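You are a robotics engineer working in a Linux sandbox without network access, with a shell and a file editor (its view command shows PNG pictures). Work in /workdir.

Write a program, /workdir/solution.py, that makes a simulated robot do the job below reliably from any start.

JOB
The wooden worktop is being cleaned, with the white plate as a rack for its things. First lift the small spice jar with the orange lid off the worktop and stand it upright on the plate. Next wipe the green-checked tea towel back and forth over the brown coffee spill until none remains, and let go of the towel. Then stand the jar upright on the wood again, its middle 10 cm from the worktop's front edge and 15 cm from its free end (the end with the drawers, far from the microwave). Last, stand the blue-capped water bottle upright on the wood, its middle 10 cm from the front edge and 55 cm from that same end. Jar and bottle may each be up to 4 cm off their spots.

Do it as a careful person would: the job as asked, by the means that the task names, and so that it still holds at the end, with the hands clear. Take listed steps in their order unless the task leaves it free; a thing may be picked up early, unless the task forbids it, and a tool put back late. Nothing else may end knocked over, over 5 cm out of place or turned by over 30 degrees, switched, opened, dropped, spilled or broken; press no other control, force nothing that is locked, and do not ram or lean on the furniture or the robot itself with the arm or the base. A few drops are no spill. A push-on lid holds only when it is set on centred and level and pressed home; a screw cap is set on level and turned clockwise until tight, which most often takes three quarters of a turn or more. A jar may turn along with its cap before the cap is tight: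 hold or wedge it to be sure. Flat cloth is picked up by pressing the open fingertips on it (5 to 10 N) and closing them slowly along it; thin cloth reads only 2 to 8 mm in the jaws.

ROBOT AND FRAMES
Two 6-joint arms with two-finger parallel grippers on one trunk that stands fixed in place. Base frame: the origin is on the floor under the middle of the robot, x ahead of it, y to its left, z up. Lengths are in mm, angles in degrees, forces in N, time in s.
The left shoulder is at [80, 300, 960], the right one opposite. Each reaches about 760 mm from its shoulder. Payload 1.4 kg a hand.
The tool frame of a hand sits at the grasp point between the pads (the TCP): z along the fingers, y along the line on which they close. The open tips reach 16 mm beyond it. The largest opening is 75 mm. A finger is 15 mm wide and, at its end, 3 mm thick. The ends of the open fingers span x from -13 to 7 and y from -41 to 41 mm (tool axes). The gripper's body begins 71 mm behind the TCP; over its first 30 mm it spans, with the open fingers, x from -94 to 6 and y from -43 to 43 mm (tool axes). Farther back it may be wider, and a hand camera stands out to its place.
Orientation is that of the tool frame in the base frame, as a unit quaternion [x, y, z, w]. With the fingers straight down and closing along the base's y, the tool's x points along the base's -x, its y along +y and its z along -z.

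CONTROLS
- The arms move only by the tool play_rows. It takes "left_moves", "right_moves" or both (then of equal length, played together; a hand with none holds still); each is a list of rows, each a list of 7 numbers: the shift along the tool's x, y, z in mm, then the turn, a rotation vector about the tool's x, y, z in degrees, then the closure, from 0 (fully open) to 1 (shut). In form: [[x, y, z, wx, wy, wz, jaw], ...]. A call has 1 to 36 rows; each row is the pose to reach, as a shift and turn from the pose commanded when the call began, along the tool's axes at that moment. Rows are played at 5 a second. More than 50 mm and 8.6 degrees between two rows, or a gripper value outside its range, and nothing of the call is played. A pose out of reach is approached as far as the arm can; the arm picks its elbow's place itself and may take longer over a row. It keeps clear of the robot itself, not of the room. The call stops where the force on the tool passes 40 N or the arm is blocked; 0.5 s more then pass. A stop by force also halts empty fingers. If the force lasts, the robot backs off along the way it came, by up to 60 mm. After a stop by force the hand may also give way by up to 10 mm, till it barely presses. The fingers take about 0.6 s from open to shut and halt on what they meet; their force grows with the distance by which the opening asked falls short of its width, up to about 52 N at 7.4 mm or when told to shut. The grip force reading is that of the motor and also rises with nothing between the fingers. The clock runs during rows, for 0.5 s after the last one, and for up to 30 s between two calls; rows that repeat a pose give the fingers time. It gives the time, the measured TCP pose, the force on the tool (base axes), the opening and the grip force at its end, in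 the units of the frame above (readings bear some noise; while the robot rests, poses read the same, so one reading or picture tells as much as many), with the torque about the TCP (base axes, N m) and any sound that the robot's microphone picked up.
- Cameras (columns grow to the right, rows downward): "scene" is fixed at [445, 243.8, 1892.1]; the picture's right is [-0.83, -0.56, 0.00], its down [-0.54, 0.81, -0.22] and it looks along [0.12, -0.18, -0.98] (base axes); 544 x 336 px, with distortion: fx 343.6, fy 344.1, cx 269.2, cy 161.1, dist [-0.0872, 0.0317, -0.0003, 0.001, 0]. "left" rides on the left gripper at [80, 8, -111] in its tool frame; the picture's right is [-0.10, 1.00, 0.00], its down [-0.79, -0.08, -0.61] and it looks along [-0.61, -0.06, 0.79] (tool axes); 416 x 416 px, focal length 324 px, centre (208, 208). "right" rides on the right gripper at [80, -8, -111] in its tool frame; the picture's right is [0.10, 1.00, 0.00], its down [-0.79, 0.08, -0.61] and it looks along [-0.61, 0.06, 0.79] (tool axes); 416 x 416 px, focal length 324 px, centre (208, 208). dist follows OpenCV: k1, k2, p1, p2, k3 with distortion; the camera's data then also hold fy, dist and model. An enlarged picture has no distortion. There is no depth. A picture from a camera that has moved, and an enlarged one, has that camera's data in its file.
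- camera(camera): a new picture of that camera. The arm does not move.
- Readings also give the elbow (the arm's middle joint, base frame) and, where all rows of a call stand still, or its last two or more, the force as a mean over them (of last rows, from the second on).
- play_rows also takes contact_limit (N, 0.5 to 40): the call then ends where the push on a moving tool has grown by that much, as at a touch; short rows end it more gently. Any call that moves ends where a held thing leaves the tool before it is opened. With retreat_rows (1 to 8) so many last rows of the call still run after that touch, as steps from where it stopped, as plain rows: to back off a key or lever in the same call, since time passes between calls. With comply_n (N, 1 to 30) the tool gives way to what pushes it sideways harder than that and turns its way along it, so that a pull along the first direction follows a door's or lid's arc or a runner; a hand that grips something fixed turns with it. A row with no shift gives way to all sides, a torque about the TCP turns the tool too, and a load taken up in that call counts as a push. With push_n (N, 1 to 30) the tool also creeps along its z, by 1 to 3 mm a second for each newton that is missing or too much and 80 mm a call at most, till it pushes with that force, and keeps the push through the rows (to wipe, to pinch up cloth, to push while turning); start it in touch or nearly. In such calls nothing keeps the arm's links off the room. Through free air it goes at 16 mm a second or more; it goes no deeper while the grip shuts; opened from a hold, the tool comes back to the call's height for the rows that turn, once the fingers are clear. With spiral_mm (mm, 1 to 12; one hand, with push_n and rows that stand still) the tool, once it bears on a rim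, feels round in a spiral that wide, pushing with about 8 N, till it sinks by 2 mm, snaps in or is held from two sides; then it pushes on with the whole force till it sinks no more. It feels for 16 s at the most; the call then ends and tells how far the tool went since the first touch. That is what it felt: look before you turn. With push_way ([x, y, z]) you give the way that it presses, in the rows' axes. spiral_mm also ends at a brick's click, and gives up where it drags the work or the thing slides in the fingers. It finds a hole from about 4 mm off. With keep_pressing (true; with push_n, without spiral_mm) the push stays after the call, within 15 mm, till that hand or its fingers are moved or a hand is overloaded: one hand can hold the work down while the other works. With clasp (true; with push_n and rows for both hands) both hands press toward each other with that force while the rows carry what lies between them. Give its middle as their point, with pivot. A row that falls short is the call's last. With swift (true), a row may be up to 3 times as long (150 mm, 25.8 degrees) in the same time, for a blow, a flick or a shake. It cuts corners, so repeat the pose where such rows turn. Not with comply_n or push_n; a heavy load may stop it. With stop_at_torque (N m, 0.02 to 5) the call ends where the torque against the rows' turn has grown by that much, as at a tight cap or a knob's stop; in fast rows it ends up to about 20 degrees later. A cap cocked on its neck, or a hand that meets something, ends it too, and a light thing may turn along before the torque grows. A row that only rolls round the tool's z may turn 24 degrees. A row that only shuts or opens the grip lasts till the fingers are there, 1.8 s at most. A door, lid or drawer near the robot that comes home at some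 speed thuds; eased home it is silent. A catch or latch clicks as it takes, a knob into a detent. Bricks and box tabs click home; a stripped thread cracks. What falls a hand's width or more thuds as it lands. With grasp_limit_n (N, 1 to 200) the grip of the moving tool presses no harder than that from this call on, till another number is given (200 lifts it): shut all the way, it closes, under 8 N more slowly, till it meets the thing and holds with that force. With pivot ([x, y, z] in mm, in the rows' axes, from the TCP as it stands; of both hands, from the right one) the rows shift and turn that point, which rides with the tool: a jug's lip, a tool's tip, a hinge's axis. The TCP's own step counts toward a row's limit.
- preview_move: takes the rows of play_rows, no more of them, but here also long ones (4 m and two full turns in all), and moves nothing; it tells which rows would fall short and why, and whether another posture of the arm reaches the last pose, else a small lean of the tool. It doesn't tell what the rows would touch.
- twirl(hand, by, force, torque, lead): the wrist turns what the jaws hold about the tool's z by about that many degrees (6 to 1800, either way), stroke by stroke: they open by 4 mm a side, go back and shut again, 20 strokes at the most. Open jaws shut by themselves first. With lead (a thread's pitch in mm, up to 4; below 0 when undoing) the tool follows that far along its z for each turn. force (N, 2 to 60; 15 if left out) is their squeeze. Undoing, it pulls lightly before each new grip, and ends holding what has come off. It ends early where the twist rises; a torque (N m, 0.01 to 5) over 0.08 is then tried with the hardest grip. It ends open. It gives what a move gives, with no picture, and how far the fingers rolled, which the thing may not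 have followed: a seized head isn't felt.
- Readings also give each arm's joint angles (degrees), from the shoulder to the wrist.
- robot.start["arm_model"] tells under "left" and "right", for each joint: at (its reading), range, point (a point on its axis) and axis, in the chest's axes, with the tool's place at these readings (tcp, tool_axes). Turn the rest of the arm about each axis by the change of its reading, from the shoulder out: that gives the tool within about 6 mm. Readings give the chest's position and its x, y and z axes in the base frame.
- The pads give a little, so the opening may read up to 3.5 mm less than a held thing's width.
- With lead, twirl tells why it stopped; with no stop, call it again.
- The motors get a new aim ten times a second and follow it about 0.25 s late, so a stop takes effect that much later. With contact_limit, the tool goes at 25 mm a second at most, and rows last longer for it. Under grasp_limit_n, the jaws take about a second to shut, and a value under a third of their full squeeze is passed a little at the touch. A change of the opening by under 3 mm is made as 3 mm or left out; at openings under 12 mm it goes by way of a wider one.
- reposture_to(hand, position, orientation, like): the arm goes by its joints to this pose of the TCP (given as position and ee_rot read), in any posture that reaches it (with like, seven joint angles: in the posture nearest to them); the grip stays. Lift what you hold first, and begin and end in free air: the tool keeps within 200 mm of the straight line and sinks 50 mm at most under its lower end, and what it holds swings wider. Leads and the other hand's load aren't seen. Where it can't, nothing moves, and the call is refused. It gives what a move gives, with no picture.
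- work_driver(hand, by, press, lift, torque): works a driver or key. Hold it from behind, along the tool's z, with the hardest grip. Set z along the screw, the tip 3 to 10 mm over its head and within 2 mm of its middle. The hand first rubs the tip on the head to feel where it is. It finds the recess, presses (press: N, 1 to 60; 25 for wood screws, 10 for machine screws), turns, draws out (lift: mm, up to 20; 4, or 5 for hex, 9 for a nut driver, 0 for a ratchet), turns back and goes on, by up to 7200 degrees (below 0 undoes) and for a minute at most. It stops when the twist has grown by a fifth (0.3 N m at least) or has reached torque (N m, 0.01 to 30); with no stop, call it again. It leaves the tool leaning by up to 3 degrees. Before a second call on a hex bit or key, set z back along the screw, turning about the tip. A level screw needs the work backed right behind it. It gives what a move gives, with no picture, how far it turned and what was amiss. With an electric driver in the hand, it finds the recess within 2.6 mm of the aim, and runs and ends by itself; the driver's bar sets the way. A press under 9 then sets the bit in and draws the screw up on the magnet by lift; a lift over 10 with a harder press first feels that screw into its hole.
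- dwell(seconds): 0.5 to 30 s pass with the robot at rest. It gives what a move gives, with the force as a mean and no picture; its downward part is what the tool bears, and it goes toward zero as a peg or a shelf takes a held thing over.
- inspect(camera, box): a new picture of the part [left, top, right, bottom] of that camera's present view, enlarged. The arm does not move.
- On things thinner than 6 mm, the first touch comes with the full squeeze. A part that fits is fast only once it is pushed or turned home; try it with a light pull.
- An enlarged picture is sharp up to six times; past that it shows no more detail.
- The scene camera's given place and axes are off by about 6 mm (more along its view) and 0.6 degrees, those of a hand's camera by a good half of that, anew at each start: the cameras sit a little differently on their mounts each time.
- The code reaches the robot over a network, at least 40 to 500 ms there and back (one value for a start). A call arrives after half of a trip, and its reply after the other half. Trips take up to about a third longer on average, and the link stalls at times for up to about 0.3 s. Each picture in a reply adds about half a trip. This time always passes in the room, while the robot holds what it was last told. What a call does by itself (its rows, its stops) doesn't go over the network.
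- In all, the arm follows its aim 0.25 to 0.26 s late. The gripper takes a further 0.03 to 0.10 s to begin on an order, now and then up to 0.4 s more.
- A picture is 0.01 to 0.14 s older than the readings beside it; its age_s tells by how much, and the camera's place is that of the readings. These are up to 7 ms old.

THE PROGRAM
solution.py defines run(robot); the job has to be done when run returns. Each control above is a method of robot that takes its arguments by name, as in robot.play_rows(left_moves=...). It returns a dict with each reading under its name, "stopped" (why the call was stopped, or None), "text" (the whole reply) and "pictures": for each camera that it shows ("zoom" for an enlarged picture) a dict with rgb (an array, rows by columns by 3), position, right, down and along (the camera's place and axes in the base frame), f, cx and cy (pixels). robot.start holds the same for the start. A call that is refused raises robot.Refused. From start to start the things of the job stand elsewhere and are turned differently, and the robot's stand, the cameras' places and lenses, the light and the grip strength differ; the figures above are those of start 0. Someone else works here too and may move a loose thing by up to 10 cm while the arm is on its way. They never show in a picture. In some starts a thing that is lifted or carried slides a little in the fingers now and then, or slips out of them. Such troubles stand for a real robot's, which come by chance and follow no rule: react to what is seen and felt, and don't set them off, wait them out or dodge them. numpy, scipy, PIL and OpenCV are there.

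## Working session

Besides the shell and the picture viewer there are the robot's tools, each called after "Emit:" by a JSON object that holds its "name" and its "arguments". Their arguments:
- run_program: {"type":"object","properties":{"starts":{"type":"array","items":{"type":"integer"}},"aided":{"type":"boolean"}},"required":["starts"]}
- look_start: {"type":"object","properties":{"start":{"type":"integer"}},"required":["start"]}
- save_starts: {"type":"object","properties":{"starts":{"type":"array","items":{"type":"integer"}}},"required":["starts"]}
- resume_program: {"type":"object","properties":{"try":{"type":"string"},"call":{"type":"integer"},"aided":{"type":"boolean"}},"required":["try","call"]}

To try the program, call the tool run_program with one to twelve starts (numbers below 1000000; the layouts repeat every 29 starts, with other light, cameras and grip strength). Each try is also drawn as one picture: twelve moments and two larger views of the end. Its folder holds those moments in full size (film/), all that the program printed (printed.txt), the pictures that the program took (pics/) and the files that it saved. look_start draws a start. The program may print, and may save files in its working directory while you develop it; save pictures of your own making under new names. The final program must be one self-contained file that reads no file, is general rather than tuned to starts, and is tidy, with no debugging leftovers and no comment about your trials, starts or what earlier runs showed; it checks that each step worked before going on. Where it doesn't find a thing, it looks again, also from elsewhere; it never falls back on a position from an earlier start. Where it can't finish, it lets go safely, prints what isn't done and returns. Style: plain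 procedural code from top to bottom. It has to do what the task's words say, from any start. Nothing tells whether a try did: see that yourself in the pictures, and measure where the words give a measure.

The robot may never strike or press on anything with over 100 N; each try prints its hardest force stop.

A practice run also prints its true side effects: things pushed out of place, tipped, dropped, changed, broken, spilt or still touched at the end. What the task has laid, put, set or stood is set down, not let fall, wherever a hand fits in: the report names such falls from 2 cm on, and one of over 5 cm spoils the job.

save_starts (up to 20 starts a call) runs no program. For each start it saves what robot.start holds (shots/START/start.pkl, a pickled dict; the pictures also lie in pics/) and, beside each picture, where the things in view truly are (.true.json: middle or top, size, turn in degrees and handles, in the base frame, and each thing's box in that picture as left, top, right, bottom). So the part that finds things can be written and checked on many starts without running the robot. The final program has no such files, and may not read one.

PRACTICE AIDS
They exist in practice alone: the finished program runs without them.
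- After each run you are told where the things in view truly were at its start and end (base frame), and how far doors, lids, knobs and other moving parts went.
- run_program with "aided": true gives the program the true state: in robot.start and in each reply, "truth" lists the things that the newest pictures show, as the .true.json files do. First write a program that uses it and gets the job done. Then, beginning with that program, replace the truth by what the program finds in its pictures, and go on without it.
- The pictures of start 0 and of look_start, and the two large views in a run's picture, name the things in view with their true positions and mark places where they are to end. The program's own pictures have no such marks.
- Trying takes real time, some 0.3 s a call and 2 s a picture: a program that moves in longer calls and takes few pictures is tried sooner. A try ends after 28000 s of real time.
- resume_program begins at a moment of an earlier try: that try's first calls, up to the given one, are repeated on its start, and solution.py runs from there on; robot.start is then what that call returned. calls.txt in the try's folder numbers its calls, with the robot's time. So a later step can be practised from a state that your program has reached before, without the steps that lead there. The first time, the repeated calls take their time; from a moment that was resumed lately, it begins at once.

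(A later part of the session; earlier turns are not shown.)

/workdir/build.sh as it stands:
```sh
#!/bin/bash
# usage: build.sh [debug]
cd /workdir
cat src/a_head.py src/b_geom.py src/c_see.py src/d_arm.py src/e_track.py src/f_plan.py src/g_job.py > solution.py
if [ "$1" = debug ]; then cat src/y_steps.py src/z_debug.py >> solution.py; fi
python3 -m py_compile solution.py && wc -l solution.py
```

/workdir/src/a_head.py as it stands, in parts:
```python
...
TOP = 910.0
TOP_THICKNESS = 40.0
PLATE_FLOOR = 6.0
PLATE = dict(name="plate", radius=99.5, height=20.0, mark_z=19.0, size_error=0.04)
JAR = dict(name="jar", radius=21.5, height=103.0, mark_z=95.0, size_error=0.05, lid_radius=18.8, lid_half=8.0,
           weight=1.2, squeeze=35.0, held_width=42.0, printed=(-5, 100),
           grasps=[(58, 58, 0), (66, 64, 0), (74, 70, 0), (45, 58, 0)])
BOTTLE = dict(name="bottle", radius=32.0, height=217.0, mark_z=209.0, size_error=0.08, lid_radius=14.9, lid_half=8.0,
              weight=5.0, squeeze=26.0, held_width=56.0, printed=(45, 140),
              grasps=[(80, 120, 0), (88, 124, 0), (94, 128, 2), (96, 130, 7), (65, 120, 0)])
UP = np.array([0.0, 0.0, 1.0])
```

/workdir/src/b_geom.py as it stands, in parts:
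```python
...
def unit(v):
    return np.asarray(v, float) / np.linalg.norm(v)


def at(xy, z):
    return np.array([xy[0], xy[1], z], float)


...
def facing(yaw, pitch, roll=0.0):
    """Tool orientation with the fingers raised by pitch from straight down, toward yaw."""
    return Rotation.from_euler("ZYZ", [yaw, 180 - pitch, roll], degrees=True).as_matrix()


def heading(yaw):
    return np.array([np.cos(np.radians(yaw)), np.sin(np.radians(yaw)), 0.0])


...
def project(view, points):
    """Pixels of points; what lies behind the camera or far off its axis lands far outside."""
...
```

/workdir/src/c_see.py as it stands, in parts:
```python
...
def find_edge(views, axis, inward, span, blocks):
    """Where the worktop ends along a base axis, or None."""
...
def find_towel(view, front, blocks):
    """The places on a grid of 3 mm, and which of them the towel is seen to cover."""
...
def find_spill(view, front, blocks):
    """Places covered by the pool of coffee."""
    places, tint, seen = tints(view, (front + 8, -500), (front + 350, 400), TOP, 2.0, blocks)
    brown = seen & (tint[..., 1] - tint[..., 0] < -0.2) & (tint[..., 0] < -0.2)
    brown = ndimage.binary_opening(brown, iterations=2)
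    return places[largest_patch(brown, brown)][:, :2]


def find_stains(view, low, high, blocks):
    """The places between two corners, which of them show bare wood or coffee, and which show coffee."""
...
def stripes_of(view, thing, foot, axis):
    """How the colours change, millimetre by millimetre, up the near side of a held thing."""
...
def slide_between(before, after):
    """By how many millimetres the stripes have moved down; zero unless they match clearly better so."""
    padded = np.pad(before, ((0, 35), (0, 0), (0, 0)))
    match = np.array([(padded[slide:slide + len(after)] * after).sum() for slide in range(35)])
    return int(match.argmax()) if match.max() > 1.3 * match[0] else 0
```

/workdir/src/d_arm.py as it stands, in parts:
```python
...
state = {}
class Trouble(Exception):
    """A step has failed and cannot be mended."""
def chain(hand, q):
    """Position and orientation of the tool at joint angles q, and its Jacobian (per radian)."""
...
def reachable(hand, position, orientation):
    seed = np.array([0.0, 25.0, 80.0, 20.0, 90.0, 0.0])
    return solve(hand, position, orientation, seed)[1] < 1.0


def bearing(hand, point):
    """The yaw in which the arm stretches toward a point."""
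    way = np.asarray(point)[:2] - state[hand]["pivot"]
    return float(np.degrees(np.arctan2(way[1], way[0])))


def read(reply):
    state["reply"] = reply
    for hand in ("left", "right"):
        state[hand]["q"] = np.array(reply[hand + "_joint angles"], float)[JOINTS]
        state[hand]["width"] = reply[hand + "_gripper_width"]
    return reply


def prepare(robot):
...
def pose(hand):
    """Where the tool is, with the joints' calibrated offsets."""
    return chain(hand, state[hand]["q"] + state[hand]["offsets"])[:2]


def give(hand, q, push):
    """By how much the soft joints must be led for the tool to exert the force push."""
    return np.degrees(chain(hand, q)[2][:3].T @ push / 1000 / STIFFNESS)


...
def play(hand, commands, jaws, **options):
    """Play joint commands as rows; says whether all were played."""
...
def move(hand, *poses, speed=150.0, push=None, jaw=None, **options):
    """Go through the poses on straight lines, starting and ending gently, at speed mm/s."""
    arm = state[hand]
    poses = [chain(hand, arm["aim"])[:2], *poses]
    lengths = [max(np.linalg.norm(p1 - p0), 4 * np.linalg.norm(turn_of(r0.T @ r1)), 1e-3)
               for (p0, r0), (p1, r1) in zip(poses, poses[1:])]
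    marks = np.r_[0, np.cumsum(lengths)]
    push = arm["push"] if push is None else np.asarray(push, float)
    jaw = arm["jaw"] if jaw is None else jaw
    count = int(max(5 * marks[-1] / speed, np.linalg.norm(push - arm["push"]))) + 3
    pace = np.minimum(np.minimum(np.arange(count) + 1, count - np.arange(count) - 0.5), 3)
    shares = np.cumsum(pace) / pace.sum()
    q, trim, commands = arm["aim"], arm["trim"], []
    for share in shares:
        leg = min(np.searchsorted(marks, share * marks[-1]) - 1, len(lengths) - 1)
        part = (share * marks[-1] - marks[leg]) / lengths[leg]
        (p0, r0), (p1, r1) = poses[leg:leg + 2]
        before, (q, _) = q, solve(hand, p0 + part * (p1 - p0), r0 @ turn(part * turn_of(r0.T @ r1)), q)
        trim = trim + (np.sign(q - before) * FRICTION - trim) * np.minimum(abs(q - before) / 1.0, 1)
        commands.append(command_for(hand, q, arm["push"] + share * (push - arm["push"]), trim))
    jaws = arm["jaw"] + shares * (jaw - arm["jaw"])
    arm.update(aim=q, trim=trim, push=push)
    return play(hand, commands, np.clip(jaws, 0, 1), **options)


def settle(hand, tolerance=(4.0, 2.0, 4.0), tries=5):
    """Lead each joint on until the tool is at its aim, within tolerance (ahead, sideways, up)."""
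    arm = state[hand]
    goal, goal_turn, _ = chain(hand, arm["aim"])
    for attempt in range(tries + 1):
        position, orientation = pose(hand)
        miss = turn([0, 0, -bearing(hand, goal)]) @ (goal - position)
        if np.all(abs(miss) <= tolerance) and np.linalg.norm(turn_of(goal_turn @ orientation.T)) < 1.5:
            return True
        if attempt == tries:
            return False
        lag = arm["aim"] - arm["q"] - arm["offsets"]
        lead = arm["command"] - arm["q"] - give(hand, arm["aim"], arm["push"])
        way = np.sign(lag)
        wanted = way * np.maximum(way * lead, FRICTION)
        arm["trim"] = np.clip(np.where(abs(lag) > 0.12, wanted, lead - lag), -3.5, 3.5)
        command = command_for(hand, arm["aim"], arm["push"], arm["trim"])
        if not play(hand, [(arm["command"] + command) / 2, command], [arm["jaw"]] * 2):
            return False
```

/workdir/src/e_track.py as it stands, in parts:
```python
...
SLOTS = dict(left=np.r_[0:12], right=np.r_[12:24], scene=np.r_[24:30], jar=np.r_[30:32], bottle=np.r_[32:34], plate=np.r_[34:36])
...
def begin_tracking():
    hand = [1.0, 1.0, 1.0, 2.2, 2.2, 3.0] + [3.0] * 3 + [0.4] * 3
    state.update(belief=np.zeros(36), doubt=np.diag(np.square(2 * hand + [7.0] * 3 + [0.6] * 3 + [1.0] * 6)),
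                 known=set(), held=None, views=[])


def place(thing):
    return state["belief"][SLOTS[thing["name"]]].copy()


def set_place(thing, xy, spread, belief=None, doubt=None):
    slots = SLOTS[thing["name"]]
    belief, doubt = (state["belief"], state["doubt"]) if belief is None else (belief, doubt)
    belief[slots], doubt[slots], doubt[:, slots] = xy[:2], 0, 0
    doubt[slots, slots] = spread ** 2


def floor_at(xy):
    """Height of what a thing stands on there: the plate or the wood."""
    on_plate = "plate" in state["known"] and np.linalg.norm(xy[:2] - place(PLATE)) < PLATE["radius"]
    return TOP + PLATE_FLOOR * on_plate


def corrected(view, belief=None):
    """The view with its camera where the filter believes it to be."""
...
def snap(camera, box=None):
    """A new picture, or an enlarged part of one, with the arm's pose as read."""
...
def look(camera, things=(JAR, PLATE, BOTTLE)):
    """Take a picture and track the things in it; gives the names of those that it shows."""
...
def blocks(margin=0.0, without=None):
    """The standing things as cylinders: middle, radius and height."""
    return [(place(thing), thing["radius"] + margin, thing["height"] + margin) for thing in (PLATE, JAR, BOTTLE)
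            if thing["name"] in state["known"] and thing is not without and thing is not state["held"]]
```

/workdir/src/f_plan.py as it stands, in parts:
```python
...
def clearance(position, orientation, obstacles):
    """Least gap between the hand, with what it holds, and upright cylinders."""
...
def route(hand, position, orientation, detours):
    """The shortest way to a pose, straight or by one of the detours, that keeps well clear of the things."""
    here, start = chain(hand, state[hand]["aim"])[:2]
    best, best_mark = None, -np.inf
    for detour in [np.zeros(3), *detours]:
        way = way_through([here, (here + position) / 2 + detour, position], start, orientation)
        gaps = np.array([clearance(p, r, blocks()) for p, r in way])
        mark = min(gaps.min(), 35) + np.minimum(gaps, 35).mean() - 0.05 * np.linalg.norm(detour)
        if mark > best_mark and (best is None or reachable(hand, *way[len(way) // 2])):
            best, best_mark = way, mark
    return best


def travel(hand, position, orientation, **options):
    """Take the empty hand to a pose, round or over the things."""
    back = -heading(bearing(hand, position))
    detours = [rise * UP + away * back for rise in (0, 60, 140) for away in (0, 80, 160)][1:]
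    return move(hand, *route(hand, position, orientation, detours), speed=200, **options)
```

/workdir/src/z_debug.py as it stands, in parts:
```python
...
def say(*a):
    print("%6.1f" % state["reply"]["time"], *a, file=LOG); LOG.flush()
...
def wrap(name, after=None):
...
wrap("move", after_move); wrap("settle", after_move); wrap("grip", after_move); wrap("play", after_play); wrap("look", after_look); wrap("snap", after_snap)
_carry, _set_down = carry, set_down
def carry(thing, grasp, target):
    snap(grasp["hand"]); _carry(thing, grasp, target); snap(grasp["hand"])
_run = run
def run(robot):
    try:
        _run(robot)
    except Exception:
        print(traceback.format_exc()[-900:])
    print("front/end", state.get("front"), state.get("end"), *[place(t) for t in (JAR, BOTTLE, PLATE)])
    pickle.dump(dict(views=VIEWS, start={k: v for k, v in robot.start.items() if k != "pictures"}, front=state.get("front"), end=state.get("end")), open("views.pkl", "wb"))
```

```bash
cd /workdir && cp src/g_job.py tmp/g_job_012.py && cat > src/g_job.py <<'EOF'


# ---------------------------------------------------------------- looking round

# Poses from which the hand cameras overlook the worktop: x, y, z, yaw and pitch.
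LOOKOUTS = dict(left=[(340, 300, 1140, 0, 28), (340, 420, 1150, 8, 30), (380, 380, 1170, -25, 38), (380, 150, 1170, -10, 38)],
                right=[(340, -300, 1140, 0, 28), (420, -260, 1160, 32, 38), (360, -170, 1150, 18, 32)])


def facing_toward(position, target):
    """Orientation in which the hand camera sees target below the fingertips."""
    way = target - position
    yaw = np.degrees(np.arctan2(way[1], way[0]))
    return facing(yaw, np.clip(np.degrees(np.arctan2(np.hypot(*way[:2]) + 135, 20 - way[2])) - 16, 36, 70))


def go_to_lookout(hand, number, target=None):
    x, y, z, yaw, pitch = LOOKOUTS[hand][number]
    position = np.array([x, y, z], float)
    travel(hand, position, facing(yaw, pitch) if target is None else facing_toward(position, target))


def raise_hand(hand):
    """Bring the hand up from beside the worktop, drawing it back first."""
    position, orientation = pose(hand)
    yaw = bearing(hand, position)
    back = at(state[hand]["pivot"], 0) + heading(yaw) * min(265.0, np.linalg.norm(position[:2] - state[hand]["pivot"]))
    move(hand, (at(back, position[2]), orientation), (at(back, 1000), facing(yaw, 20)), (at(back, 1120), facing(yaw, 28)), jaw=0.0)


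def agreed_spill(views, front):
    """The fullest sight of the spill that another picture bears out, or None."""
    pools = [pool for pool in (find_spill(view, front, blocks(12)) for view in views) if len(pool) > 150]
    borne_out = [pool for pool in pools if sum(np.linalg.norm(pool.mean(0) - other.mean(0)) < 45 for other in pools) > 1]
    return max(borne_out, key=len, default=None)


def survey():
    """Find the things, the spill and the worktop's edges, and calibrate both arms on them."""
    look("scene")
    for hand in ("left", "right"):
        raise_hand(hand)
    views = []
    for again in (False, True, True):
        for hand in ("left", "right"):
            for number in range(len(LOOKOUTS[hand])):
                aimed = (again or hand == "right") and number > 0 and "plate" in state["known"]
                go_to_lookout(hand, number, at(place(PLATE), TOP + 60) if aimed else None)
                for camera in ("scene", hand) if number == 0 else (hand,):
                    look(camera)
                    views.append(state["view"])
        seen = [corrected(view) for view in views]
        front = find_edge(seen, 0, 1, (-350, 400), blocks(12))
        end = front and find_edge(seen, 1, -1, (front + 20, front + 400), blocks(12))
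        spill = agreed_spill(seen, front) if end else None
        if spill is not None and len(state["known"]) == 3:
            state.update(front=front, end=end, spill=spill)
            return
    raise Trouble("the plate, the jar, the bottle, the spill and the worktop's edges were not all found")


def sighted(camera, thing):
    """Whether a new picture shows the thing standing, so that its place is well known."""
    slots = SLOTS[thing["name"]]
    return thing["name"] in look(camera) and state["doubt"][slots, slots].sum() < 16 ** 2


def search(thing):
    """Look for the thing from one place after another until it is seen standing."""
    if any(sighted(camera, thing) for camera in ("left", "right", "scene")):
        return
    for forget in (False, True):
        for hand in ("left", "right"):
            for number in range(len(LOOKOUTS[hand]))[::-1]:
                go_to_lookout(hand, number, None if forget else at(place(thing), TOP + thing["mark_z"]))
                if sighted(hand, thing) or sighted("scene", thing):
                    return
        state["known"].discard(thing["name"])
    raise Trouble(f"the {thing['name']} is not seen standing anywhere")


# ---------------------------------------------------------------- moving the jar and the bottle

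LIFT = 39.0      # a thing is carried this high over the wood, which clears the plate's rim


def standoff(position, yaw, pitch, back):
    return position - back * heading(yaw) + 0.3 * back * UP, facing(yaw, pitch)


def best_yaw(hand, thing, xy, grip_height, pitch):
    """The yaw in which the hand comes to a thing standing at xy with most room, and that room."""
    position = at(xy, floor_at(xy) + grip_height)
    options = []
    for swing in (0, 12, -12, 25, -25, 40, -40):
        yaw = bearing(hand, xy) + swing
        if all(reachable(hand, position + shift, facing(yaw, pitch)) for shift in (0 * UP, 20 * UP, -60 * heading(yaw))):
            room = min(clearance(*standoff(position, yaw, pitch, back), blocks(without=thing)) for back in (0, 35, 70, 110))
            options.append((min(room, 20) - 0.1 * abs(swing), yaw))
            if room > 20:
                break
    return max(options)[::-1] if options else (None, -np.inf)


def plan_grasp(thing, target):
    """Hand, yaw, pitch and grip that suit both where the thing stands and its target."""
    options = []
    for hand in ("left", "right"):
        for rank, (pitch, grip_height, short) in enumerate(thing["grasps"]):
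            source = place(thing) - short * heading(bearing(hand, place(thing)))[:2]
            yaw, room = best_yaw(hand, thing, source, grip_height, pitch)
            if yaw is not None:
                room = min(room, best_yaw(hand, thing, target, grip_height, pitch)[1])
                options.append((room - rank, dict(hand=hand, yaw=yaw, pitch=pitch, grip_height=grip_height, short=short)))
                if room > 15:
                    return options[-1][1]
    room, grasp = max(options, key=lambda option: option[0], default=(-np.inf, None))
    if room < -15:
        raise Trouble(f"no hand can take the {thing['name']} to its place")
    return grasp


def grasp_pose(thing, grasp, back):
    position = at(place(thing), floor_at(place(thing)) + grasp["grip_height"]) - grasp["short"] * heading(grasp["yaw"])
    return standoff(position, grasp["yaw"], grasp["pitch"], back)


def draw_back(hand, distance):
    """Draw the open hand back and a little up, along the way its fingers point."""
    position, orientation = aim(hand)
    way = unit(at(orientation[:, 2], 0))
    move(hand, (position - distance * (way - 0.3 * UP), orientation), speed=70)


def grip(hand, jaw, limit=None):
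    options = dict(grasp_limit_n=limit) if limit else {}
    play(hand, [state[hand]["command"]] * 4, np.r_[np.linspace(state[hand]["jaw"], jaw, 4)[1:], jaw], **options)


def foot_of(grasp):
    position, orientation = pose(grasp["hand"])
    return position + orientation @ grasp["foot"]


def held_stripes(thing, grasp):
    position, orientation = pose(grasp["hand"])
    view = corrected(snap(grasp["hand"]))
    return stripes_of(view, thing, position + orientation @ grasp["first_foot"], orientation @ grasp["axis"])


def pick_up(thing, grasp, patience):
    """Close in on the thing, looking at every step, and grip it; says whether it is held.

    Patience is how many of the last looks may have missed the thing.
    """
    hand, planned, last, missed = grasp["hand"], place(thing), thing["radius"] + 35, 0
    travel(hand, *grasp_pose(thing, grasp, last + 115), jaw=0.0)
    for back in (last + 50, last, last, 0):
        missed = 0 if thing["name"] in look(hand) or thing["name"] in look("scene") else missed + 1
        if np.linalg.norm(place(thing) - planned) > 18 or missed > (patience if back == 0 else patience + 1):
            draw_back(hand, 0 if back > last else 50)
            return False
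        if not move(hand, grasp_pose(thing, grasp, back), speed=70):
            draw_back(hand, 70)
            return False
        if back <= last:
            settle(hand, (4.0, 1.5, 4.0))
    grip(hand, 1.0, thing["squeeze"])
    if not -7 < state[hand]["width"] - thing["held_width"] < 9:
        grip(hand, 0.0)
        draw_back(hand, 110)
        return False
    position, orientation = pose(hand)
    foot = orientation.T @ (at(place(thing), floor_at(place(thing))) - position)
    grasp.update(foot=foot, first_foot=foot, axis=orientation.T @ UP, tilt=facing(grasp["yaw"], 0).T @ orientation)
    grasp["stripes"] = held_stripes(thing, grasp)
    state.update(held=thing, grasp=grasp)
    return True


def still_holds(hand):
    return state[hand]["width"] > 20


def carry(thing, grasp, target_of):
    """Lift the held thing and bring it over its target; says whether it got there.

    It goes in short legs. Before each, the hand makes up for what the thing has slid in the
    fingers, and the other things are looked at again.
    """
    hand = grasp["hand"]
    detours = [reach * heading(angle) for reach in (40, 80, 130) for angle in range(0, 360, 45)]
    for _ in range(16):
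        position, orientation = aim(hand)
        level = TOP + LIFT - (orientation @ grasp["foot"])[2]
        if position[2] < level - 4:
            if not move(hand, (at(position, level), orientation), speed=25, push=thing["weight"] * UP):
                return False
            if not settle(hand, (10.0, 10.0, 3.0), tries=3) and state["reply"]["stopped"]:
                return False
        else:
            look("scene")
            target = target_of()
            yaw = best_yaw(hand, thing, target, grasp["grip_height"], grasp["pitch"])[0]
            orientation = orientation if yaw is None else facing(yaw, 0) @ grasp["tilt"]
            goal = at(target - (orientation @ grasp["foot"])[:2], level)
            if np.linalg.norm(goal - position) < 6:
                return settle(hand, (4.0, 3.0, 6.0), tries=3) or not state["reply"]["stopped"]
            way = route(hand, goal, orientation, detours)
            if not move(hand, *(way if len(way) < 6 else way[:4]), speed=50):
                return False
        slide = slide_between(grasp["stripes"], held_stripes(thing, grasp))
        grasp["foot"] = min(grasp["foot"], grasp["first_foot"] - slide * grasp["axis"], key=lambda foot: foot @ grasp["axis"])
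        if not still_holds(hand):
            return False
    return False


def on_rim(thing, xy):
    return PLATE_FLAT - thing["radius"] < np.linalg.norm(xy[:2] - place(PLATE)) < PLATE["radius"] + thing["radius"]


def bring(thing, grasp, target_of):
    """Carry the thing to its target; should it slip onto the plate's rim, to level ground near by."""
    ends = [place(thing), target_of()]
    for _ in range(3):
        if carry(thing, grasp, target_of) or not still_holds(grasp["hand"]):
            return
        slide = slide_between(grasp["stripes"], held_stripes(thing, grasp))
        grasp["foot"] = min(grasp["foot"], grasp["first_foot"] - slide * grasp["axis"], key=lambda foot: foot @ grasp["axis"])
        foot = foot_of(grasp)
        if not on_rim(thing, foot):
            return
        target_of = min(ends, key=lambda end: np.linalg.norm(end - foot[:2])).copy


def set_down():
    """Lower what is held in small steps until it stands, let go, and draw the hand back."""
    thing, grasp = state["held"], state["grasp"]
    hand = grasp["hand"]
    position, orientation = aim(hand)
    foot = orientation @ grasp["foot"]
    standing = floor_at(position + foot) - foot[2]
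    while still_holds(hand) and position[2] > standing - 15:
        position = position - np.clip(position[2] - standing - 4, 6, 12) * UP
        if not move(hand, (position, orientation), speed=25):
            break
        if pose(hand)[0][2] - position[2] > (4 if position[2] < standing - 4 else 11):
            break
    move(hand, (at(aim(hand)[0], pose(hand)[0][2] - 1), orientation), speed=25, push=-0.5 * UP)
    set_place(thing, foot_of(grasp), 8.0)
    grip(hand, 0.0)
    state["held"] = None
    draw_back(hand, thing["radius"] + 85)


def stand(thing, target_of, tolerance):
    """Stand the thing upright at target_of(), and see that it stands there."""
    failures = 0
    for _ in range(9):
        search(thing)
        if np.linalg.norm(place(thing) - target_of()) < tolerance:
            return
        grasp = plan_grasp(thing, target_of())
        go_to_lookout(*(("right", -1, at(place(PLATE), TOP + 60)) if grasp["hand"] == "left" else ("left", 0)))
        if pick_up(thing, grasp, failures):
            bring(thing, grasp, target_of)
            set_down()
            failures = 0
        else:
            failures += 1
    raise Trouble(f"the {thing['name']} could not be brought to its place")


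def rack_spot():
    """A place on the plate's floor beside the bottle."""
    away = place(PLATE) - place(BOTTLE)
    way = unit(away + 5 * unit(state["left"]["pivot"] - place(PLATE)))
    return place(PLATE) + way * np.clip(73 - np.linalg.norm(away), 0, 50)


def spot(thing, from_front, from_end):
    """A place on the wood, shifted a little should the plate stand too close."""
    xy = np.array([state["front"] + from_front, state["end"] - from_end])
    away = xy - place(PLATE)
    return xy + unit(away) * np.clip(PLATE["radius"] + thing["radius"] + 10 - np.linalg.norm(away), 0, 25)


def jar_spot():
    return spot(JAR, 100, 150)


def bottle_spot():
    return spot(BOTTLE, 100, 550)


# ---------------------------------------------------------------- wiping

PRESS = 7.0
LEANS = [(42, 0), (46, 20), (50, 45), (53, 60)]     # pitch and roll: the more the hand leans, the farther it reaches


def cloth_pose(xy, lean=LEANS[0], rise=0.0):
    """Pose of the right hand with its fingertips on the cloth at xy."""
    orientation = facing(bearing("right", xy), *lean)
    return at(xy, TOP + 5 + rise) - 16 * orientation[:, 2], orientation


def lean_for(places):
    return next((lean for lean in LEANS if all(reachable("right", *cloth_pose(xy, lean)) for xy in places)), LEANS[-1])


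def pinch_point(view):
    """A place well inside the towel, near its front left corner, or None."""
    places, cloth = find_towel(corrected(view), state["front"], blocks(10))
    depth = 3.0 * ndimage.distance_transform_edt(np.pad(cloth, 1))[1:-1, 1:-1]
    if depth.max() < 25:
        return None
    inside = places[depth >= min(48.0, 0.8 * depth.max())][:, :2]
    return inside[np.argmax(inside[:, 1] - 1.5 * inside[:, 0])]


def take_towel():
    """Press the open fingertips on the towel and close them along it."""
    for attempt in range(8):
        go_to_lookout("right", attempt % len(LOOKOUTS["right"]))
        point = pinch_point(snap("right"))
        if point is None:
            point = pinch_point(snap("scene"))
        for _ in range(3):
            if point is None:
                break
            travel("right", at(point, TOP + 150) - 130 * heading(bearing("right", point)), facing(bearing("right", point), 30), jaw=0.0)
            planned, point = point, pinch_point(snap("right"))
            if point is not None and np.linalg.norm(point - planned) < 35:
                break
        if point is None:
            continue
        move("right", cloth_pose(point, rise=35))
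        move("right", cloth_pose(point), speed=50)
        move("right", cloth_pose(point), push=-PRESS * UP)
        play("right", [state["right"]["command"]] * 12, np.r_[np.linspace(0.1, 1, 10), 1, 1])
        state["towel_held"] = True
        if state["right"]["width"] > 1.5:
            return
        release_towel()
    raise Trouble("the towel could not be picked up")


def release_towel():
    position, orientation = aim("right")
    move("right", (position + 4 * UP, orientation), push=np.zeros(3))
    grip("right", 0.0)
    state["towel_held"] = False
    yaw = bearing("right", position)
    move("right", (position + 50 * UP - 15 * heading(yaw), orientation), (position + 130 * UP - 130 * heading(yaw), facing(yaw, 30)))


def rub(corners, lean=LEANS[0]):
    """Slide the pinched towel from corner to corner, pressing on it; says whether it stayed in the fingers."""
    for corner in corners:
        position, orientation = cloth_pose(corner, lean)
        side = np.sign(position[1] - aim("right")[0][1])
        move("right", (position, orientation), speed=110, push=[0, side * state["drag"], -PRESS])
        state["drag"] = np.clip(state["drag"] + 0.05 * side * (aim("right")[0] - pose("right")[0])[1], 1, 6)
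        if state["right"]["width"] < 1.0:
            release_towel()
            return False
    return True


def wipe_lanes(stains):
    """Rub back and forth over the stains in lanes; says whether the towel stayed in the fingers."""
    low, high = stains.min(0), stains.max(0)
    lanes = np.maximum(np.linspace(low[0], high[0], int((high[0] - low[0]) / 14) + 2), state["front"] + 25)
    ends = [(x, stains[abs(stains[:, 0] - x) < 25 + abs(stains[:, 0] - x).min(), 1].max() + 20) for x in lanes]
    strokes = [corner for end in ends + ends[::-1] for corner in ((end[0], low[1] - 55), end)]
    return rub(strokes + strokes[:1], lean_for(ends))


def stains_left():
    """Places round the spill where coffee shows, or where it was and the wood cannot be seen."""
    spill = state["spill"]
    low, high = np.maximum(spill.min(0) - (45, 90), (state["front"] + 12, -np.inf)), spill.max(0) + 45
    corners = np.array([at([x, y], TOP) for x in (low[0], high[0]) for y in (low[1], high[1])])
    hidden, found = np.ones(len(spill), bool), [np.zeros((0, 2))]
    for camera in ("left", "scene"):
        view = corrected(snap(camera))
        pixels = np.clip(project(view, corners), 0, view["rgb"].shape[1::-1])
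        if np.ptp(pixels, axis=0).min() > 20:
            view = corrected(snap(camera, [int(v) for v in (*pixels.min(0), *pixels.max(0))]))
            places, free, stains = find_stains(view, low, high, blocks(25))
            hidden &= ~free[tuple(np.clip(spill - low, 0, None).astype(int).T)]
            found.append(places[stains])
    return np.vstack(found + [spill[hidden]] * int(hidden.mean() > 0.1))


def towel_gap(xy):
    """How far the nearest bit of towel that is seen lies from xy."""
    gaps = [300.0]
    for camera in ("left", "scene"):
        places, cloth = find_towel(corrected(snap(camera)), state["front"], blocks(10))
        gaps.extend(np.linalg.norm(places[cloth][:, :2] - xy, axis=1))
    return min(gaps)


def wipe():
    """Wipe until no coffee shows, and leave the towel beside the spill's place, clear of the bottle's spot."""
    stains = state["spill"]
    yaw = bearing("left", stains.mean(0)) + 5
    travel("left", at(stains.mean(0), 1180) - 290 * heading(yaw), facing(yaw, 34))
    aside = np.array([state["front"] + 110, stains[:, 1].min() - 250])
    rounds = 0
    for _ in range(10):
        if not state["towel_held"]:
            take_towel()
        if len(stains) and not wipe_lanes(stains) or not rub([aside]):
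            continue
        stains, rounds = stains_left(), rounds + 1
        if len(stains) and rounds < 4:
            continue
        if rub([aside + (0, np.clip(towel_gap(bottle_spot()) - 110, -60, 130))]):
            release_towel()
        go_to_lookout("right", 0)
        if len(stains):
            print("Not sure: after four rounds of wiping, brown marks still show on the wood")
            stains = stains[:0]
        if towel_gap(bottle_spot()) > BOTTLE["radius"] + 15:
            return
    raise Trouble("the towel kept slipping from the fingers")


# ---------------------------------------------------------------- the job

def rack_jar():
    stand(JAR, rack_spot, 20)


def return_jar():
    stand(JAR, jar_spot, 20)


def place_bottle():
    stand(BOTTLE, bottle_spot, 20)


def check_places():
    go_to_lookout("left", 2)
    stand(JAR, jar_spot, 30)
    stand(BOTTLE, bottle_spot, 30)


def clear_hands():
    """Set down or let go of whatever is held, and take both hands away from the worktop."""
    if state["held"]:
        set_down()
    if state["towel_held"]:
        release_towel()
    for hand in ("left", "right"):
        go_to_lookout(hand, 0)


def run(robot):
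    prepare(robot)
    begin_tracking()
    state.update(towel_held=False, drag=3.3)
    steps = [(survey, "finding the things"), (rack_jar, "standing the jar on the plate"), (wipe, "wiping up the coffee"),
             (return_jar, "standing the jar on its spot"), (place_bottle, "standing the bottle on its spot"),
             (check_places, "checking that jar and bottle are on their spots")]
    for number, (step, _) in enumerate(steps):
        try:
            step()
        except (Trouble, robot.Refused) as trouble:
            print(f"Stopped, as {trouble}. Not done:", "; ".join(words for _, words in steps[number:]))
            break
    try:
        clear_hands()
    except robot.Refused as refusal:
        print("Not done: taking the hands away:", refusal)
EOF
python3 - <<'EOF'
s=open('/workdir/src/d_arm.py').read()
s=s.replace('''def give(hand, q, push):''','''def aim(hand):
    """Where the tool is meant to be."""
    return chain(hand, state[hand]["aim"])[:2]


def give(hand, q, push):''').replace('poses = [chain(hand, arm["aim"])[:2], *poses]','poses = [aim(hand), *poses]').replace('goal, goal_turn, _ = chain(hand, arm["aim"])','goal, goal_turn = aim(hand)')
open('/workdir/src/d_arm.py','w').write(s)
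s=open('/workdir/src/f_plan.py').read().replace('chain(hand, state[hand]["aim"])[:2]','aim(hand)'); open('/workdir/src/f_plan.py','w').write(s)
s=open('/workdir/src/a_head.py').read().replace('PLATE_FLOOR = 6.0\n','PLATE_FLOOR = 6.0\nPLATE_FLAT = 72.0\n'); open('/workdir/src/a_head.py','w').write(s)
s=open('/workdir/src/c_see.py').read().replace('((0, 35), (0, 0), (0, 0))','((0, 50), (0, 0), (0, 0))').replace('for slide in range(35)','for slide in range(50)'); open('/workdir/src/c_see.py','w').write(s)
open('/workdir/src/y_steps.py','w').write('DEBUG_STEPS = "survey search plan_grasp pick_up carry bring set_down take_towel release_towel wipe_lanes pinch_point stains_left towel_gap".split()\n')
s=open('/workdir/src/z_debug.py').read()
s=s[:s.index('_carry, _set_down')]+'''def after_slide(r, *a):
    say("   slide", r)
    if r > 2: print("slide", state["reply"]["time"], state["held"]["name"], r)
wrap("slide_between", after_slide)
_track = track
def track(view, thing):
    was, known = place(thing), thing["name"] in state["known"]
    r = _track(view, thing)
    if known and "front" in state and np.linalg.norm(place(thing) - was) > 14: print("jump", state["reply"]["time"], view["camera"], thing["name"], was, place(thing))
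    return r
_stains_left = stains_left
def stains_left():
    r = _stains_left()
    if len(r): print("stains", state["reply"]["time"], len(r), r.min(0), r.max(0))
    return r
'''+s[s.index('_run = run'):]
s=s.replace('front=state.get("front"), end=state.get("end"))','front=state.get("front"), end=state.get("end"), spill=state.get("spill"))')
open('/workdir/src/z_debug.py','w').write(s)
EOF
./build.sh debug; cat tmp/fake.py
```

```text
1284 solution.py
import pickle,sys
for f in('a_head','b_geom','c_see','d_arm'): exec(open(f'/workdir/src/{f}.py').read())
np.set_printoptions(precision=1,suppress=True,linewidth=170)
class Rb: pass
rb=Rb(); rb.start=pickle.load(open('/workdir/shots/1/start.pkl','rb'))
prepare(rb)
```

Emit:
{"name": "run_program", "arguments": {"starts": [1,4,5,6,7,8,14,20]}}

```text
start 1: the program ran to its end; ended at 418 s after 212 calls; force stops 0; side effects: none; picture: runs/013_start1/film.png
truly, at the start (base frame, mm): spice jar middle [597.0, 257.0, 960.0], turned 115.0 degrees; side plate middle [687.0, 110.0, 920.0], turned 0.0 degrees; tea towel middle [710.0, -284.0, 913.0], its own corners [[569.0, -386.0, 911.0], [575.0, -384.0, 913.0], [575.0, -384.0, 915.0], [571.0, -377.0, 917.0]], 26% lying open; counter worktop top [838.0, -370.0, 910.0], turned -90.0 degrees; water bottle middle [712.0, 90.0, 1023.0], turned 0.0 degrees; lid middle [597.0, 257.0, 1004.0], turned 115.0 degrees; top counter drawer middle [774.0, 128.0, 778.0], slid to 0.0 (shut 0.0, open 475.0); left counter cupboard door middle [577.0, -454.0, 510.0], turned to 0.0 degrees (shut 0.0, open 94.0); lid middle [712.0, 90.0, 1126.0], turned 0.0 degrees
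truly, at the end (base frame, mm): spice jar middle [649.0, 322.0, 960.0], turned 112.0 degrees; side plate middle [687.0, 110.0, 920.0], turned 0.0 degrees; tea towel middle [684.0, -334.0, 919.0], its own corners [[671.0, -495.0, 911.0], [675.0, -490.0, 913.0], [673.0, -494.0, 914.0], [663.0, -492.0, 917.0]], 19% lying open; counter worktop top [838.0, -370.0, 910.0], turned -90.0 degrees; water bottle middle [633.0, -73.0, 1016.0], turned -17.0 degrees; lid middle [649.0, 322.0, 1004.0], turned 112.0 degrees; lid middle [633.0, -73.0, 1120.0], turned -17.0 degrees
truly, parts that move: top counter drawer slides from 0 (shut) to 475 (open) mm: 0 at the start, 0 to 0 on the way, 0 at the end; left counter cupboard door turns from 0 (shut) to 94 (open) degrees: 0 at the start, 0 to 0 on the way, 0 at the end; second counter drawer slides from 0 (shut) to 475 (open) mm: 0 at the start, 0 to 0 on the way, 0 at the end; microwave door turns from 0 (shut) to 100 (open) degrees: 0 at the start, 0 to 0 on the way, 0 at the end
slide 295.6 jar 29
slide 299.0 jar 28
slide 303.8 jar 29
slide 308.2 jar 29
front/end 525.0361670773168 485.5367874242912 [637.7 332.3] [627.  -63.9] [679.9 119.8]

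start 4: the program ran to its end; ended at 361 s after 199 calls; force stops 0; side effects: none; picture: runs/013_start4/film.png
truly, at the start (base frame, mm): spice jar middle [563.0, 208.0, 960.0], turned -38.0 degrees; side plate middle [718.0, 110.0, 920.0], turned 0.0 degrees; tea towel middle [710.0, -284.0, 913.0], its own corners [[569.0, -386.0, 911.0], [575.0, -384.0, 913.0], [575.0, -384.0, 915.0], [571.0, -377.0, 917.0]], 26% lying open; counter worktop top [838.0, -370.0, 910.0], turned -90.0 degrees; water bottle middle [743.0, 90.0, 1023.0], turned 0.0 degrees; lid middle [563.0, 208.0, 1004.0], turned -38.0 degrees; top counter drawer middle [774.0, 128.0, 778.0], slid to 0.0 (shut 0.0, open 475.0); left counter cupboard door middle [577.0, -454.0, 510.0], turned to 0.0 degrees (shut 0.0, open 94.0)
truly, at the end (base frame, mm): spice jar middle [630.0, 330.0, 960.0], turned -24.0 degrees; side plate middle [718.0, 110.0, 920.0], turned 0.0 degrees; tea towel middle [696.0, -333.0, 918.0], its own corners [[668.0, -492.0, 911.0], [672.0, -488.0, 913.0], [667.0, -490.0, 915.0], [659.0, -488.0, 917.0]], 19% lying open; counter worktop top [838.0, -370.0, 910.0], turned -90.0 degrees; water bottle middle [618.0, -59.0, 1016.0], turned -16.0 degrees; lid middle [630.0, 330.0, 1004.0], turned -24.0 degrees; lid middle [618.0, -59.0, 1120.0], turned -16.0 degrees
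truly, parts that move: top counter drawer slides from 0 (shut) to 475 (open) mm: 0 at the start, 0 to 0 on the way, 0 at the end; left counter cupboard door turns from 0 (shut) to 94 (open) degrees: 0 at the start, 0 to 0 on the way, 0 at the end; second counter drawer slides from 0 (shut) to 475 (open) mm: 0 at the start, 0 to 0 on the way, 0 at the end; microwave door turns from 0 (shut) to 100 (open) degrees: 0 at the start, 0 to 0 on the way, 0 at the end
front/end 539.5899215861099 482.09697242619114 [639.9 332.8] [628.3 -59.2] [731.  111.5]

start 5: the program ran to its end; ended at 290 s after 203 calls; force stops 0; side effects: none; picture: runs/013_start5/film.png
truly, at the start (base frame, mm): spice jar middle [560.0, 302.0, 960.0], turned 31.0 degrees; side plate middle [553.0, 160.0, 920.0], turned 0.0 degrees; tea towel middle [660.0, -234.0, 913.0], its own corners [[519.0, -336.0, 911.0], [525.0, -334.0, 913.0], [525.0, -334.0, 915.0], [521.0, -327.0, 917.0]], 26% lying open; counter worktop top [788.0, -320.0, 910.0], turned -90.0 degrees; water bottle middle [578.0, 140.0, 1023.0], turned 0.0 degrees; lid middle [560.0, 302.0, 1004.0], turned 31.0 degrees; lid middle [578.0, 140.0, 1126.0], turned 0.0 degrees; top counter drawer middle [724.0, 178.0, 778.0], slid to 0.0 (shut 0.0, open 475.0); left counter cupboard door middle [527.0, -404.0, 510.0], turned to 0.0 degrees (shut 0.0, open 94.0); second counter drawer middle [724.0, 178.0, 634.0], slid to 0.0 (shut 0.0, open 475.0)
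truly, at the end (base frame, mm): spice jar middle [576.0, 374.0, 960.0], turned 51.0 degrees; side plate middle [553.0, 160.0, 920.0], turned 0.0 degrees; tea towel middle [654.0, -279.0, 918.0], its own corners [[578.0, -422.0, 911.0], [590.0, -419.0, 912.0], [582.0, -421.0, 914.0], [576.0, -414.0, 916.0]], 21% lying open; counter worktop top [788.0, -320.0, 910.0], turned -90.0 degrees; water bottle middle [575.0, -19.0, 1016.0], turned -15.0 degrees; lid middle [576.0, 374.0, 1004.0], turned 51.0 degrees; lid middle [575.0, -19.0, 1120.0], turned -15.0 degrees
truly, parts that move: top counter drawer slides from 0 (shut) to 475 (open) mm: 0 at the start, 0 to 0 on the way, 0 at the end; left counter cupboard door turns from 0 (shut) to 94 (open) degrees: 0 at the start, 0 to 0 on the way, 0 at the end; second counter drawer slides from 0 (shut) to 475 (open) mm: 0 at the start, 0 to 0 on the way, 0 at the end; microwave door turns from 0 (shut) to 100 (open) degrees: 0 at the start, 0 to 0 on the way, 0 at the end
front/end 493.2229304243477 530.3553449809958 [596.3 374.3] [592.4 -16.9] [576.3 158.7]

start 6: the program ran to its end; ended at 387 s after 207 calls; force stops 0; side effects: none; picture: runs/013_start6/film.png
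truly, at the start (base frame, mm): spice jar middle [688.0, 253.0, 960.0], turned 20.0 degrees; side plate middle [774.0, 110.0, 920.0], turned 0.0 degrees; tea towel middle [710.0, -284.0, 913.0], its own corners [[569.0, -386.0, 911.0], [575.0, -384.0, 913.0], [575.0, -384.0, 915.0], [571.0, -377.0, 917.0]], 26% lying open; counter worktop top [838.0, -370.0, 910.0], turned -90.0 degrees; water bottle middle [799.0, 90.0, 1023.0], turned 0.0 degrees; lid middle [688.0, 253.0, 1004.0], turned 20.0 degrees; top counter drawer middle [774.0, 128.0, 778.0], slid to 0.0 (shut 0.0, open 475.0); left counter cupboard door middle [577.0, -454.0, 510.0], turned to 0.0 degrees (shut 0.0, open 94.0)
truly, at the end (base frame, mm): spice jar middle [642.0, 331.0, 960.0], turned 28.0 degrees; side plate middle [774.0, 110.0, 920.0], turned 0.0 degrees; tea towel middle [687.0, -341.0, 918.0], its own corners [[650.0, -500.0, 911.0], [650.0, -496.0, 913.0], [646.0, -499.0, 915.0], [635.0, -493.0, 916.0]], 20% lying open; counter worktop top [838.0, -370.0, 910.0], turned -90.0 degrees; water bottle middle [622.0, -64.0, 1016.0], turned -17.0 degrees; lid middle [642.0, 331.0, 1004.0], turned 28.0 degrees; lid middle [622.0, -64.0, 1120.0], turned -17.0 degrees
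truly, parts that move: top counter drawer slides from 0 (shut) to 475 (open) mm: 0 at the start, 0 to 0 on the way, 0 at the end; left counter cupboard door turns from 0 (shut) to 94 (open) degrees: 0 at the start, 0 to 0 on the way, 0 at the end; second counter drawer slides from 0 (shut) to 475 (open) mm: 0 at the start, 0 to 0 on the way, 0 at the end; microwave door turns from 0 (shut) to 100 (open) degrees: 0 at the start, 0 to 0 on the way, 0 at the end
slide 346.5 bottle 5
front/end 529.1707340754124 486.5776736633501 [632.2 337.5] [615.6 -58.9] [767.9 118. ]

start 7: the program ran to its end; ended at 307 s after 207 calls; force stops 0; side effects: none; picture: runs/013_start7/film.png
truly, at the start (base frame, mm): spice jar middle [552.0, 214.0, 960.0], turned -98.0 degrees; side plate middle [722.0, 110.0, 920.0], turned 0.0 degrees; tea towel middle [710.0, -284.0, 913.0], its own corners [[569.0, -386.0, 911.0], [575.0, -384.0, 913.0], [575.0, -384.0, 915.0], [571.0, -377.0, 917.0]], 26% lying open; counter worktop top [838.0, -370.0, 910.0], turned -90.0 degrees; water bottle middle [747.0, 90.0, 1023.0], turned 0.0 degrees; top counter drawer middle [774.0, 128.0, 778.0], slid to 0.0 (shut 0.0, open 475.0); left counter cupboard door middle [577.0, -454.0, 510.0], turned to 0.0 degrees (shut 0.0, open 94.0)
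truly, at the end (base frame, mm): spice jar middle [629.0, 328.0, 960.0], turned -83.0 degrees; side plate middle [722.0, 110.0, 920.0], turned 0.0 degrees; tea towel middle [643.0, -317.0, 916.0], its own corners [[508.0, -397.0, 885.0], [506.0, -397.0, 898.0], [506.0, -398.0, 901.0], [503.0, -380.0, 900.0]], 22% lying open; counter worktop top [838.0, -370.0, 910.0], turned -90.0 degrees; water bottle middle [622.0, -66.0, 1016.0], turned -16.0 degrees; lid middle [629.0, 328.0, 1004.0], turned -83.0 degrees; lid middle [622.0, -66.0, 1120.0], turned -16.0 degrees
truly, parts that move: top counter drawer slides from 0 (shut) to 475 (open) mm: 0 at the start, 0 to 0 on the way, 0 at the end; left counter cupboard door turns from 0 (shut) to 94 (open) degrees: 0 at the start, 0 to 0 on the way, 0 at the end; second counter drawer slides from 0 (shut) to 475 (open) mm: 0 at the start, 0 to 0 on the way, 0 at the end; microwave door turns from 0 (shut) to 100 (open) degrees: 0 at the start, 0 to 0 on the way, 0 at the end
front/end 532.2141615368297 478.5543956405848 [631.8 327.7] [620.5 -65.5] [726.1 106.1]

start 8: the program ran to its end; ended at 328 s after 205 calls; force stops 0; side effects: none; picture: runs/013_start8/film.png
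truly, at the start (base frame, mm): spice jar middle [611.0, 223.0, 960.0], turned 85.0 degrees; side plate middle [747.0, 110.0, 920.0], turned 0.0 degrees; tea towel middle [710.0, -284.0, 913.0], its own corners [[569.0, -386.0, 911.0], [575.0, -384.0, 913.0], [575.0, -384.0, 915.0], [571.0, -377.0, 917.0]], 26% lying open; counter worktop top [838.0, -370.0, 910.0], turned -90.0 degrees; water bottle middle [772.0, 90.0, 1023.0], turned 0.0 degrees; lid middle [611.0, 223.0, 1004.0], turned 85.0 degrees; top counter drawer middle [774.0, 128.0, 778.0], slid to 0.0 (shut 0.0, open 475.0); left counter cupboard door middle [577.0, -454.0, 510.0], turned to 0.0 degrees (shut 0.0, open 94.0)
truly, at the end (base frame, mm): spice jar middle [637.0, 328.0, 960.0], turned 96.0 degrees; side plate middle [747.0, 110.0, 920.0], turned 0.0 degrees; tea towel middle [680.0, -347.0, 917.0], its own corners [[636.0, -505.0, 911.0], [639.0, -500.0, 913.0], [639.0, -502.0, 915.0], [629.0, -498.0, 918.0]], 20% lying open; counter worktop top [838.0, -370.0, 910.0], turned -90.0 degrees; water bottle middle [616.0, -59.0, 1016.0], turned -18.0 degrees; lid middle [637.0, 328.0, 1004.0], turned 96.0 degrees; lid middle [616.0, -59.0, 1120.0], turned -18.0 degrees
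truly, parts that move: top counter drawer slides from 0 (shut) to 475 (open) mm: 0 at the start, 0 to 0 on the way, 0 at the end; left counter cupboard door turns from 0 (shut) to 94 (open) degrees: 0 at the start, 0 to 0 on the way, 0 at the end; microwave door turns from 0 (shut) to 100 (open) degrees: 0 at the start, 0 to 0 on the way, 0 at the end; second counter drawer slides from 0 (shut) to 475 (open) mm: 0 at the start, 0 to 0 on the way, 0 at the end
slide 303.0 bottle 3
front/end 526.093532604188 483.31761442326956 [630.3 333.1] [611.9 -56.7] [741.5 115.8]

start 14: the program ran to its end; ended at 358 s after 215 calls; force stops 0; side effects: none; picture: runs/013_start14/film.png
truly, at the start (base frame, mm): spice jar middle [501.0, 282.0, 960.0], turned -100.0 degrees; side plate middle [693.0, 160.0, 920.0], turned 0.0 degrees; tea towel middle [660.0, -234.0, 913.0], its own corners [[519.0, -336.0, 911.0], [525.0, -334.0, 913.0], [525.0, -334.0, 915.0], [521.0, -327.0, 917.0]], 26% lying open; counter worktop top [788.0, -320.0, 910.0], turned -90.0 degrees; water bottle middle [718.0, 140.0, 1023.0], turned 0.0 degrees; lid middle [501.0, 282.0, 1004.0], turned -100.0 degrees; left counter cupboard door middle [527.0, -404.0, 510.0], turned to 0.0 degrees (shut 0.0, open 94.0); top counter drawer middle [724.0, 178.0, 778.0], slid to 0.0 (shut 0.0, open 475.0)
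truly, at the end (base frame, mm): spice jar middle [586.0, 376.0, 960.0], turned -90.0 degrees; side plate middle [693.0, 160.0, 920.0], turned 0.0 degrees; tea towel middle [635.0, -299.0, 918.0], its own corners [[626.0, -461.0, 911.0], [626.0, -456.0, 913.0], [620.0, -460.0, 915.0], [611.0, -460.0, 917.0]], 20% lying open; counter worktop top [788.0, -320.0, 910.0], turned -90.0 degrees; water bottle middle [578.0, -22.0, 1016.0], turned -18.0 degrees; lid middle [586.0, 376.0, 1004.0], turned -90.0 degrees; lid middle [578.0, -22.0, 1120.0], turned -18.0 degrees
truly, parts that move: left counter cupboard door turns from 0 (shut) to 94 (open) degrees: 0 at the start, 0 to 0 on the way, 0 at the end; top counter drawer slides from 0 (shut) to 475 (open) mm: 0 at the start, 0 to 0 on the way, 0 at the end; second counter drawer slides from 0 (shut) to 475 (open) mm: 0 at the start, 0 to 0 on the way, 0 at the end; microwave door turns from 0 (shut) to 100 (open) degrees: 0 at the start, 0 to 0 on the way, 0 at the end
front/end 469.8254245847354 530.6882800936277 [573.  381.1] [569. -18.] [683.9 163.2]

start 20: the program ran to its end; ended at 340 s after 230 calls; force stops 0; side effects: none; picture: runs/013_start20/film.png
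truly, at the start (base frame, mm): spice jar middle [524.0, 310.0, 960.0], turned 7.0 degrees; side plate middle [731.0, 160.0, 920.0], turned 0.0 degrees; tea towel middle [660.0, -234.0, 913.0], its own corners [[519.0, -336.0, 911.0], [525.0, -334.0, 913.0], [525.0, -334.0, 915.0], [521.0, -327.0, 917.0]], 26% lying open; counter worktop top [788.0, -320.0, 910.0], turned -90.0 degrees; water bottle middle [756.0, 140.0, 1023.0], turned 0.0 degrees; lid middle [524.0, 310.0, 1004.0], turned 7.0 degrees; left counter cupboard door middle [527.0, -404.0, 510.0], turned to 0.0 degrees (shut 0.0, open 94.0)
truly, at the end (base frame, mm): spice jar middle [581.0, 378.0, 960.0], turned 1.0 degrees; side plate middle [731.0, 160.0, 920.0], turned 0.0 degrees; tea towel middle [648.0, -292.0, 918.0], its own corners [[606.0, -453.0, 911.0], [605.0, -447.0, 913.0], [597.0, -451.0, 915.0], [587.0, -446.0, 917.0]], 21% lying open; counter worktop top [788.0, -320.0, 910.0], turned -90.0 degrees; water bottle middle [552.0, -5.0, 1016.0], turned -17.0 degrees; lid middle [581.0, 378.0, 1004.0], turned 1.0 degrees; lid middle [552.0, -5.0, 1120.0], turned -17.0 degrees
truly, parts that move: left counter cupboard door turns from 0 (shut) to 94 (open) degrees: 0 at the start, 0 to 0 on the way, 0 at the end; top counter drawer slides from 0 (shut) to 475 (open) mm: 0 at the start, 0 to 0 on the way, 0 at the end; second counter drawer slides from 0 (shut) to 475 (open) mm: 0 at the start, 0 to 0 on the way, 0 at the end; microwave door turns from 0 (shut) to 100 (open) degrees: 0 at the start, 0 to 0 on the way, 0 at the end
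slide 280.9 bottle 4
slide 283.9 bottle 4
slide 286.9 bottle 3
slide 289.9 bottle 4
!! 324.0 bottle stopped in row 10 (left hand): the held thing left the tool; the comma
front/end 480.87606956328983 528.0923425128517 [579.8 377.7] [560.4 -11.6] [734.2 160.1]
```

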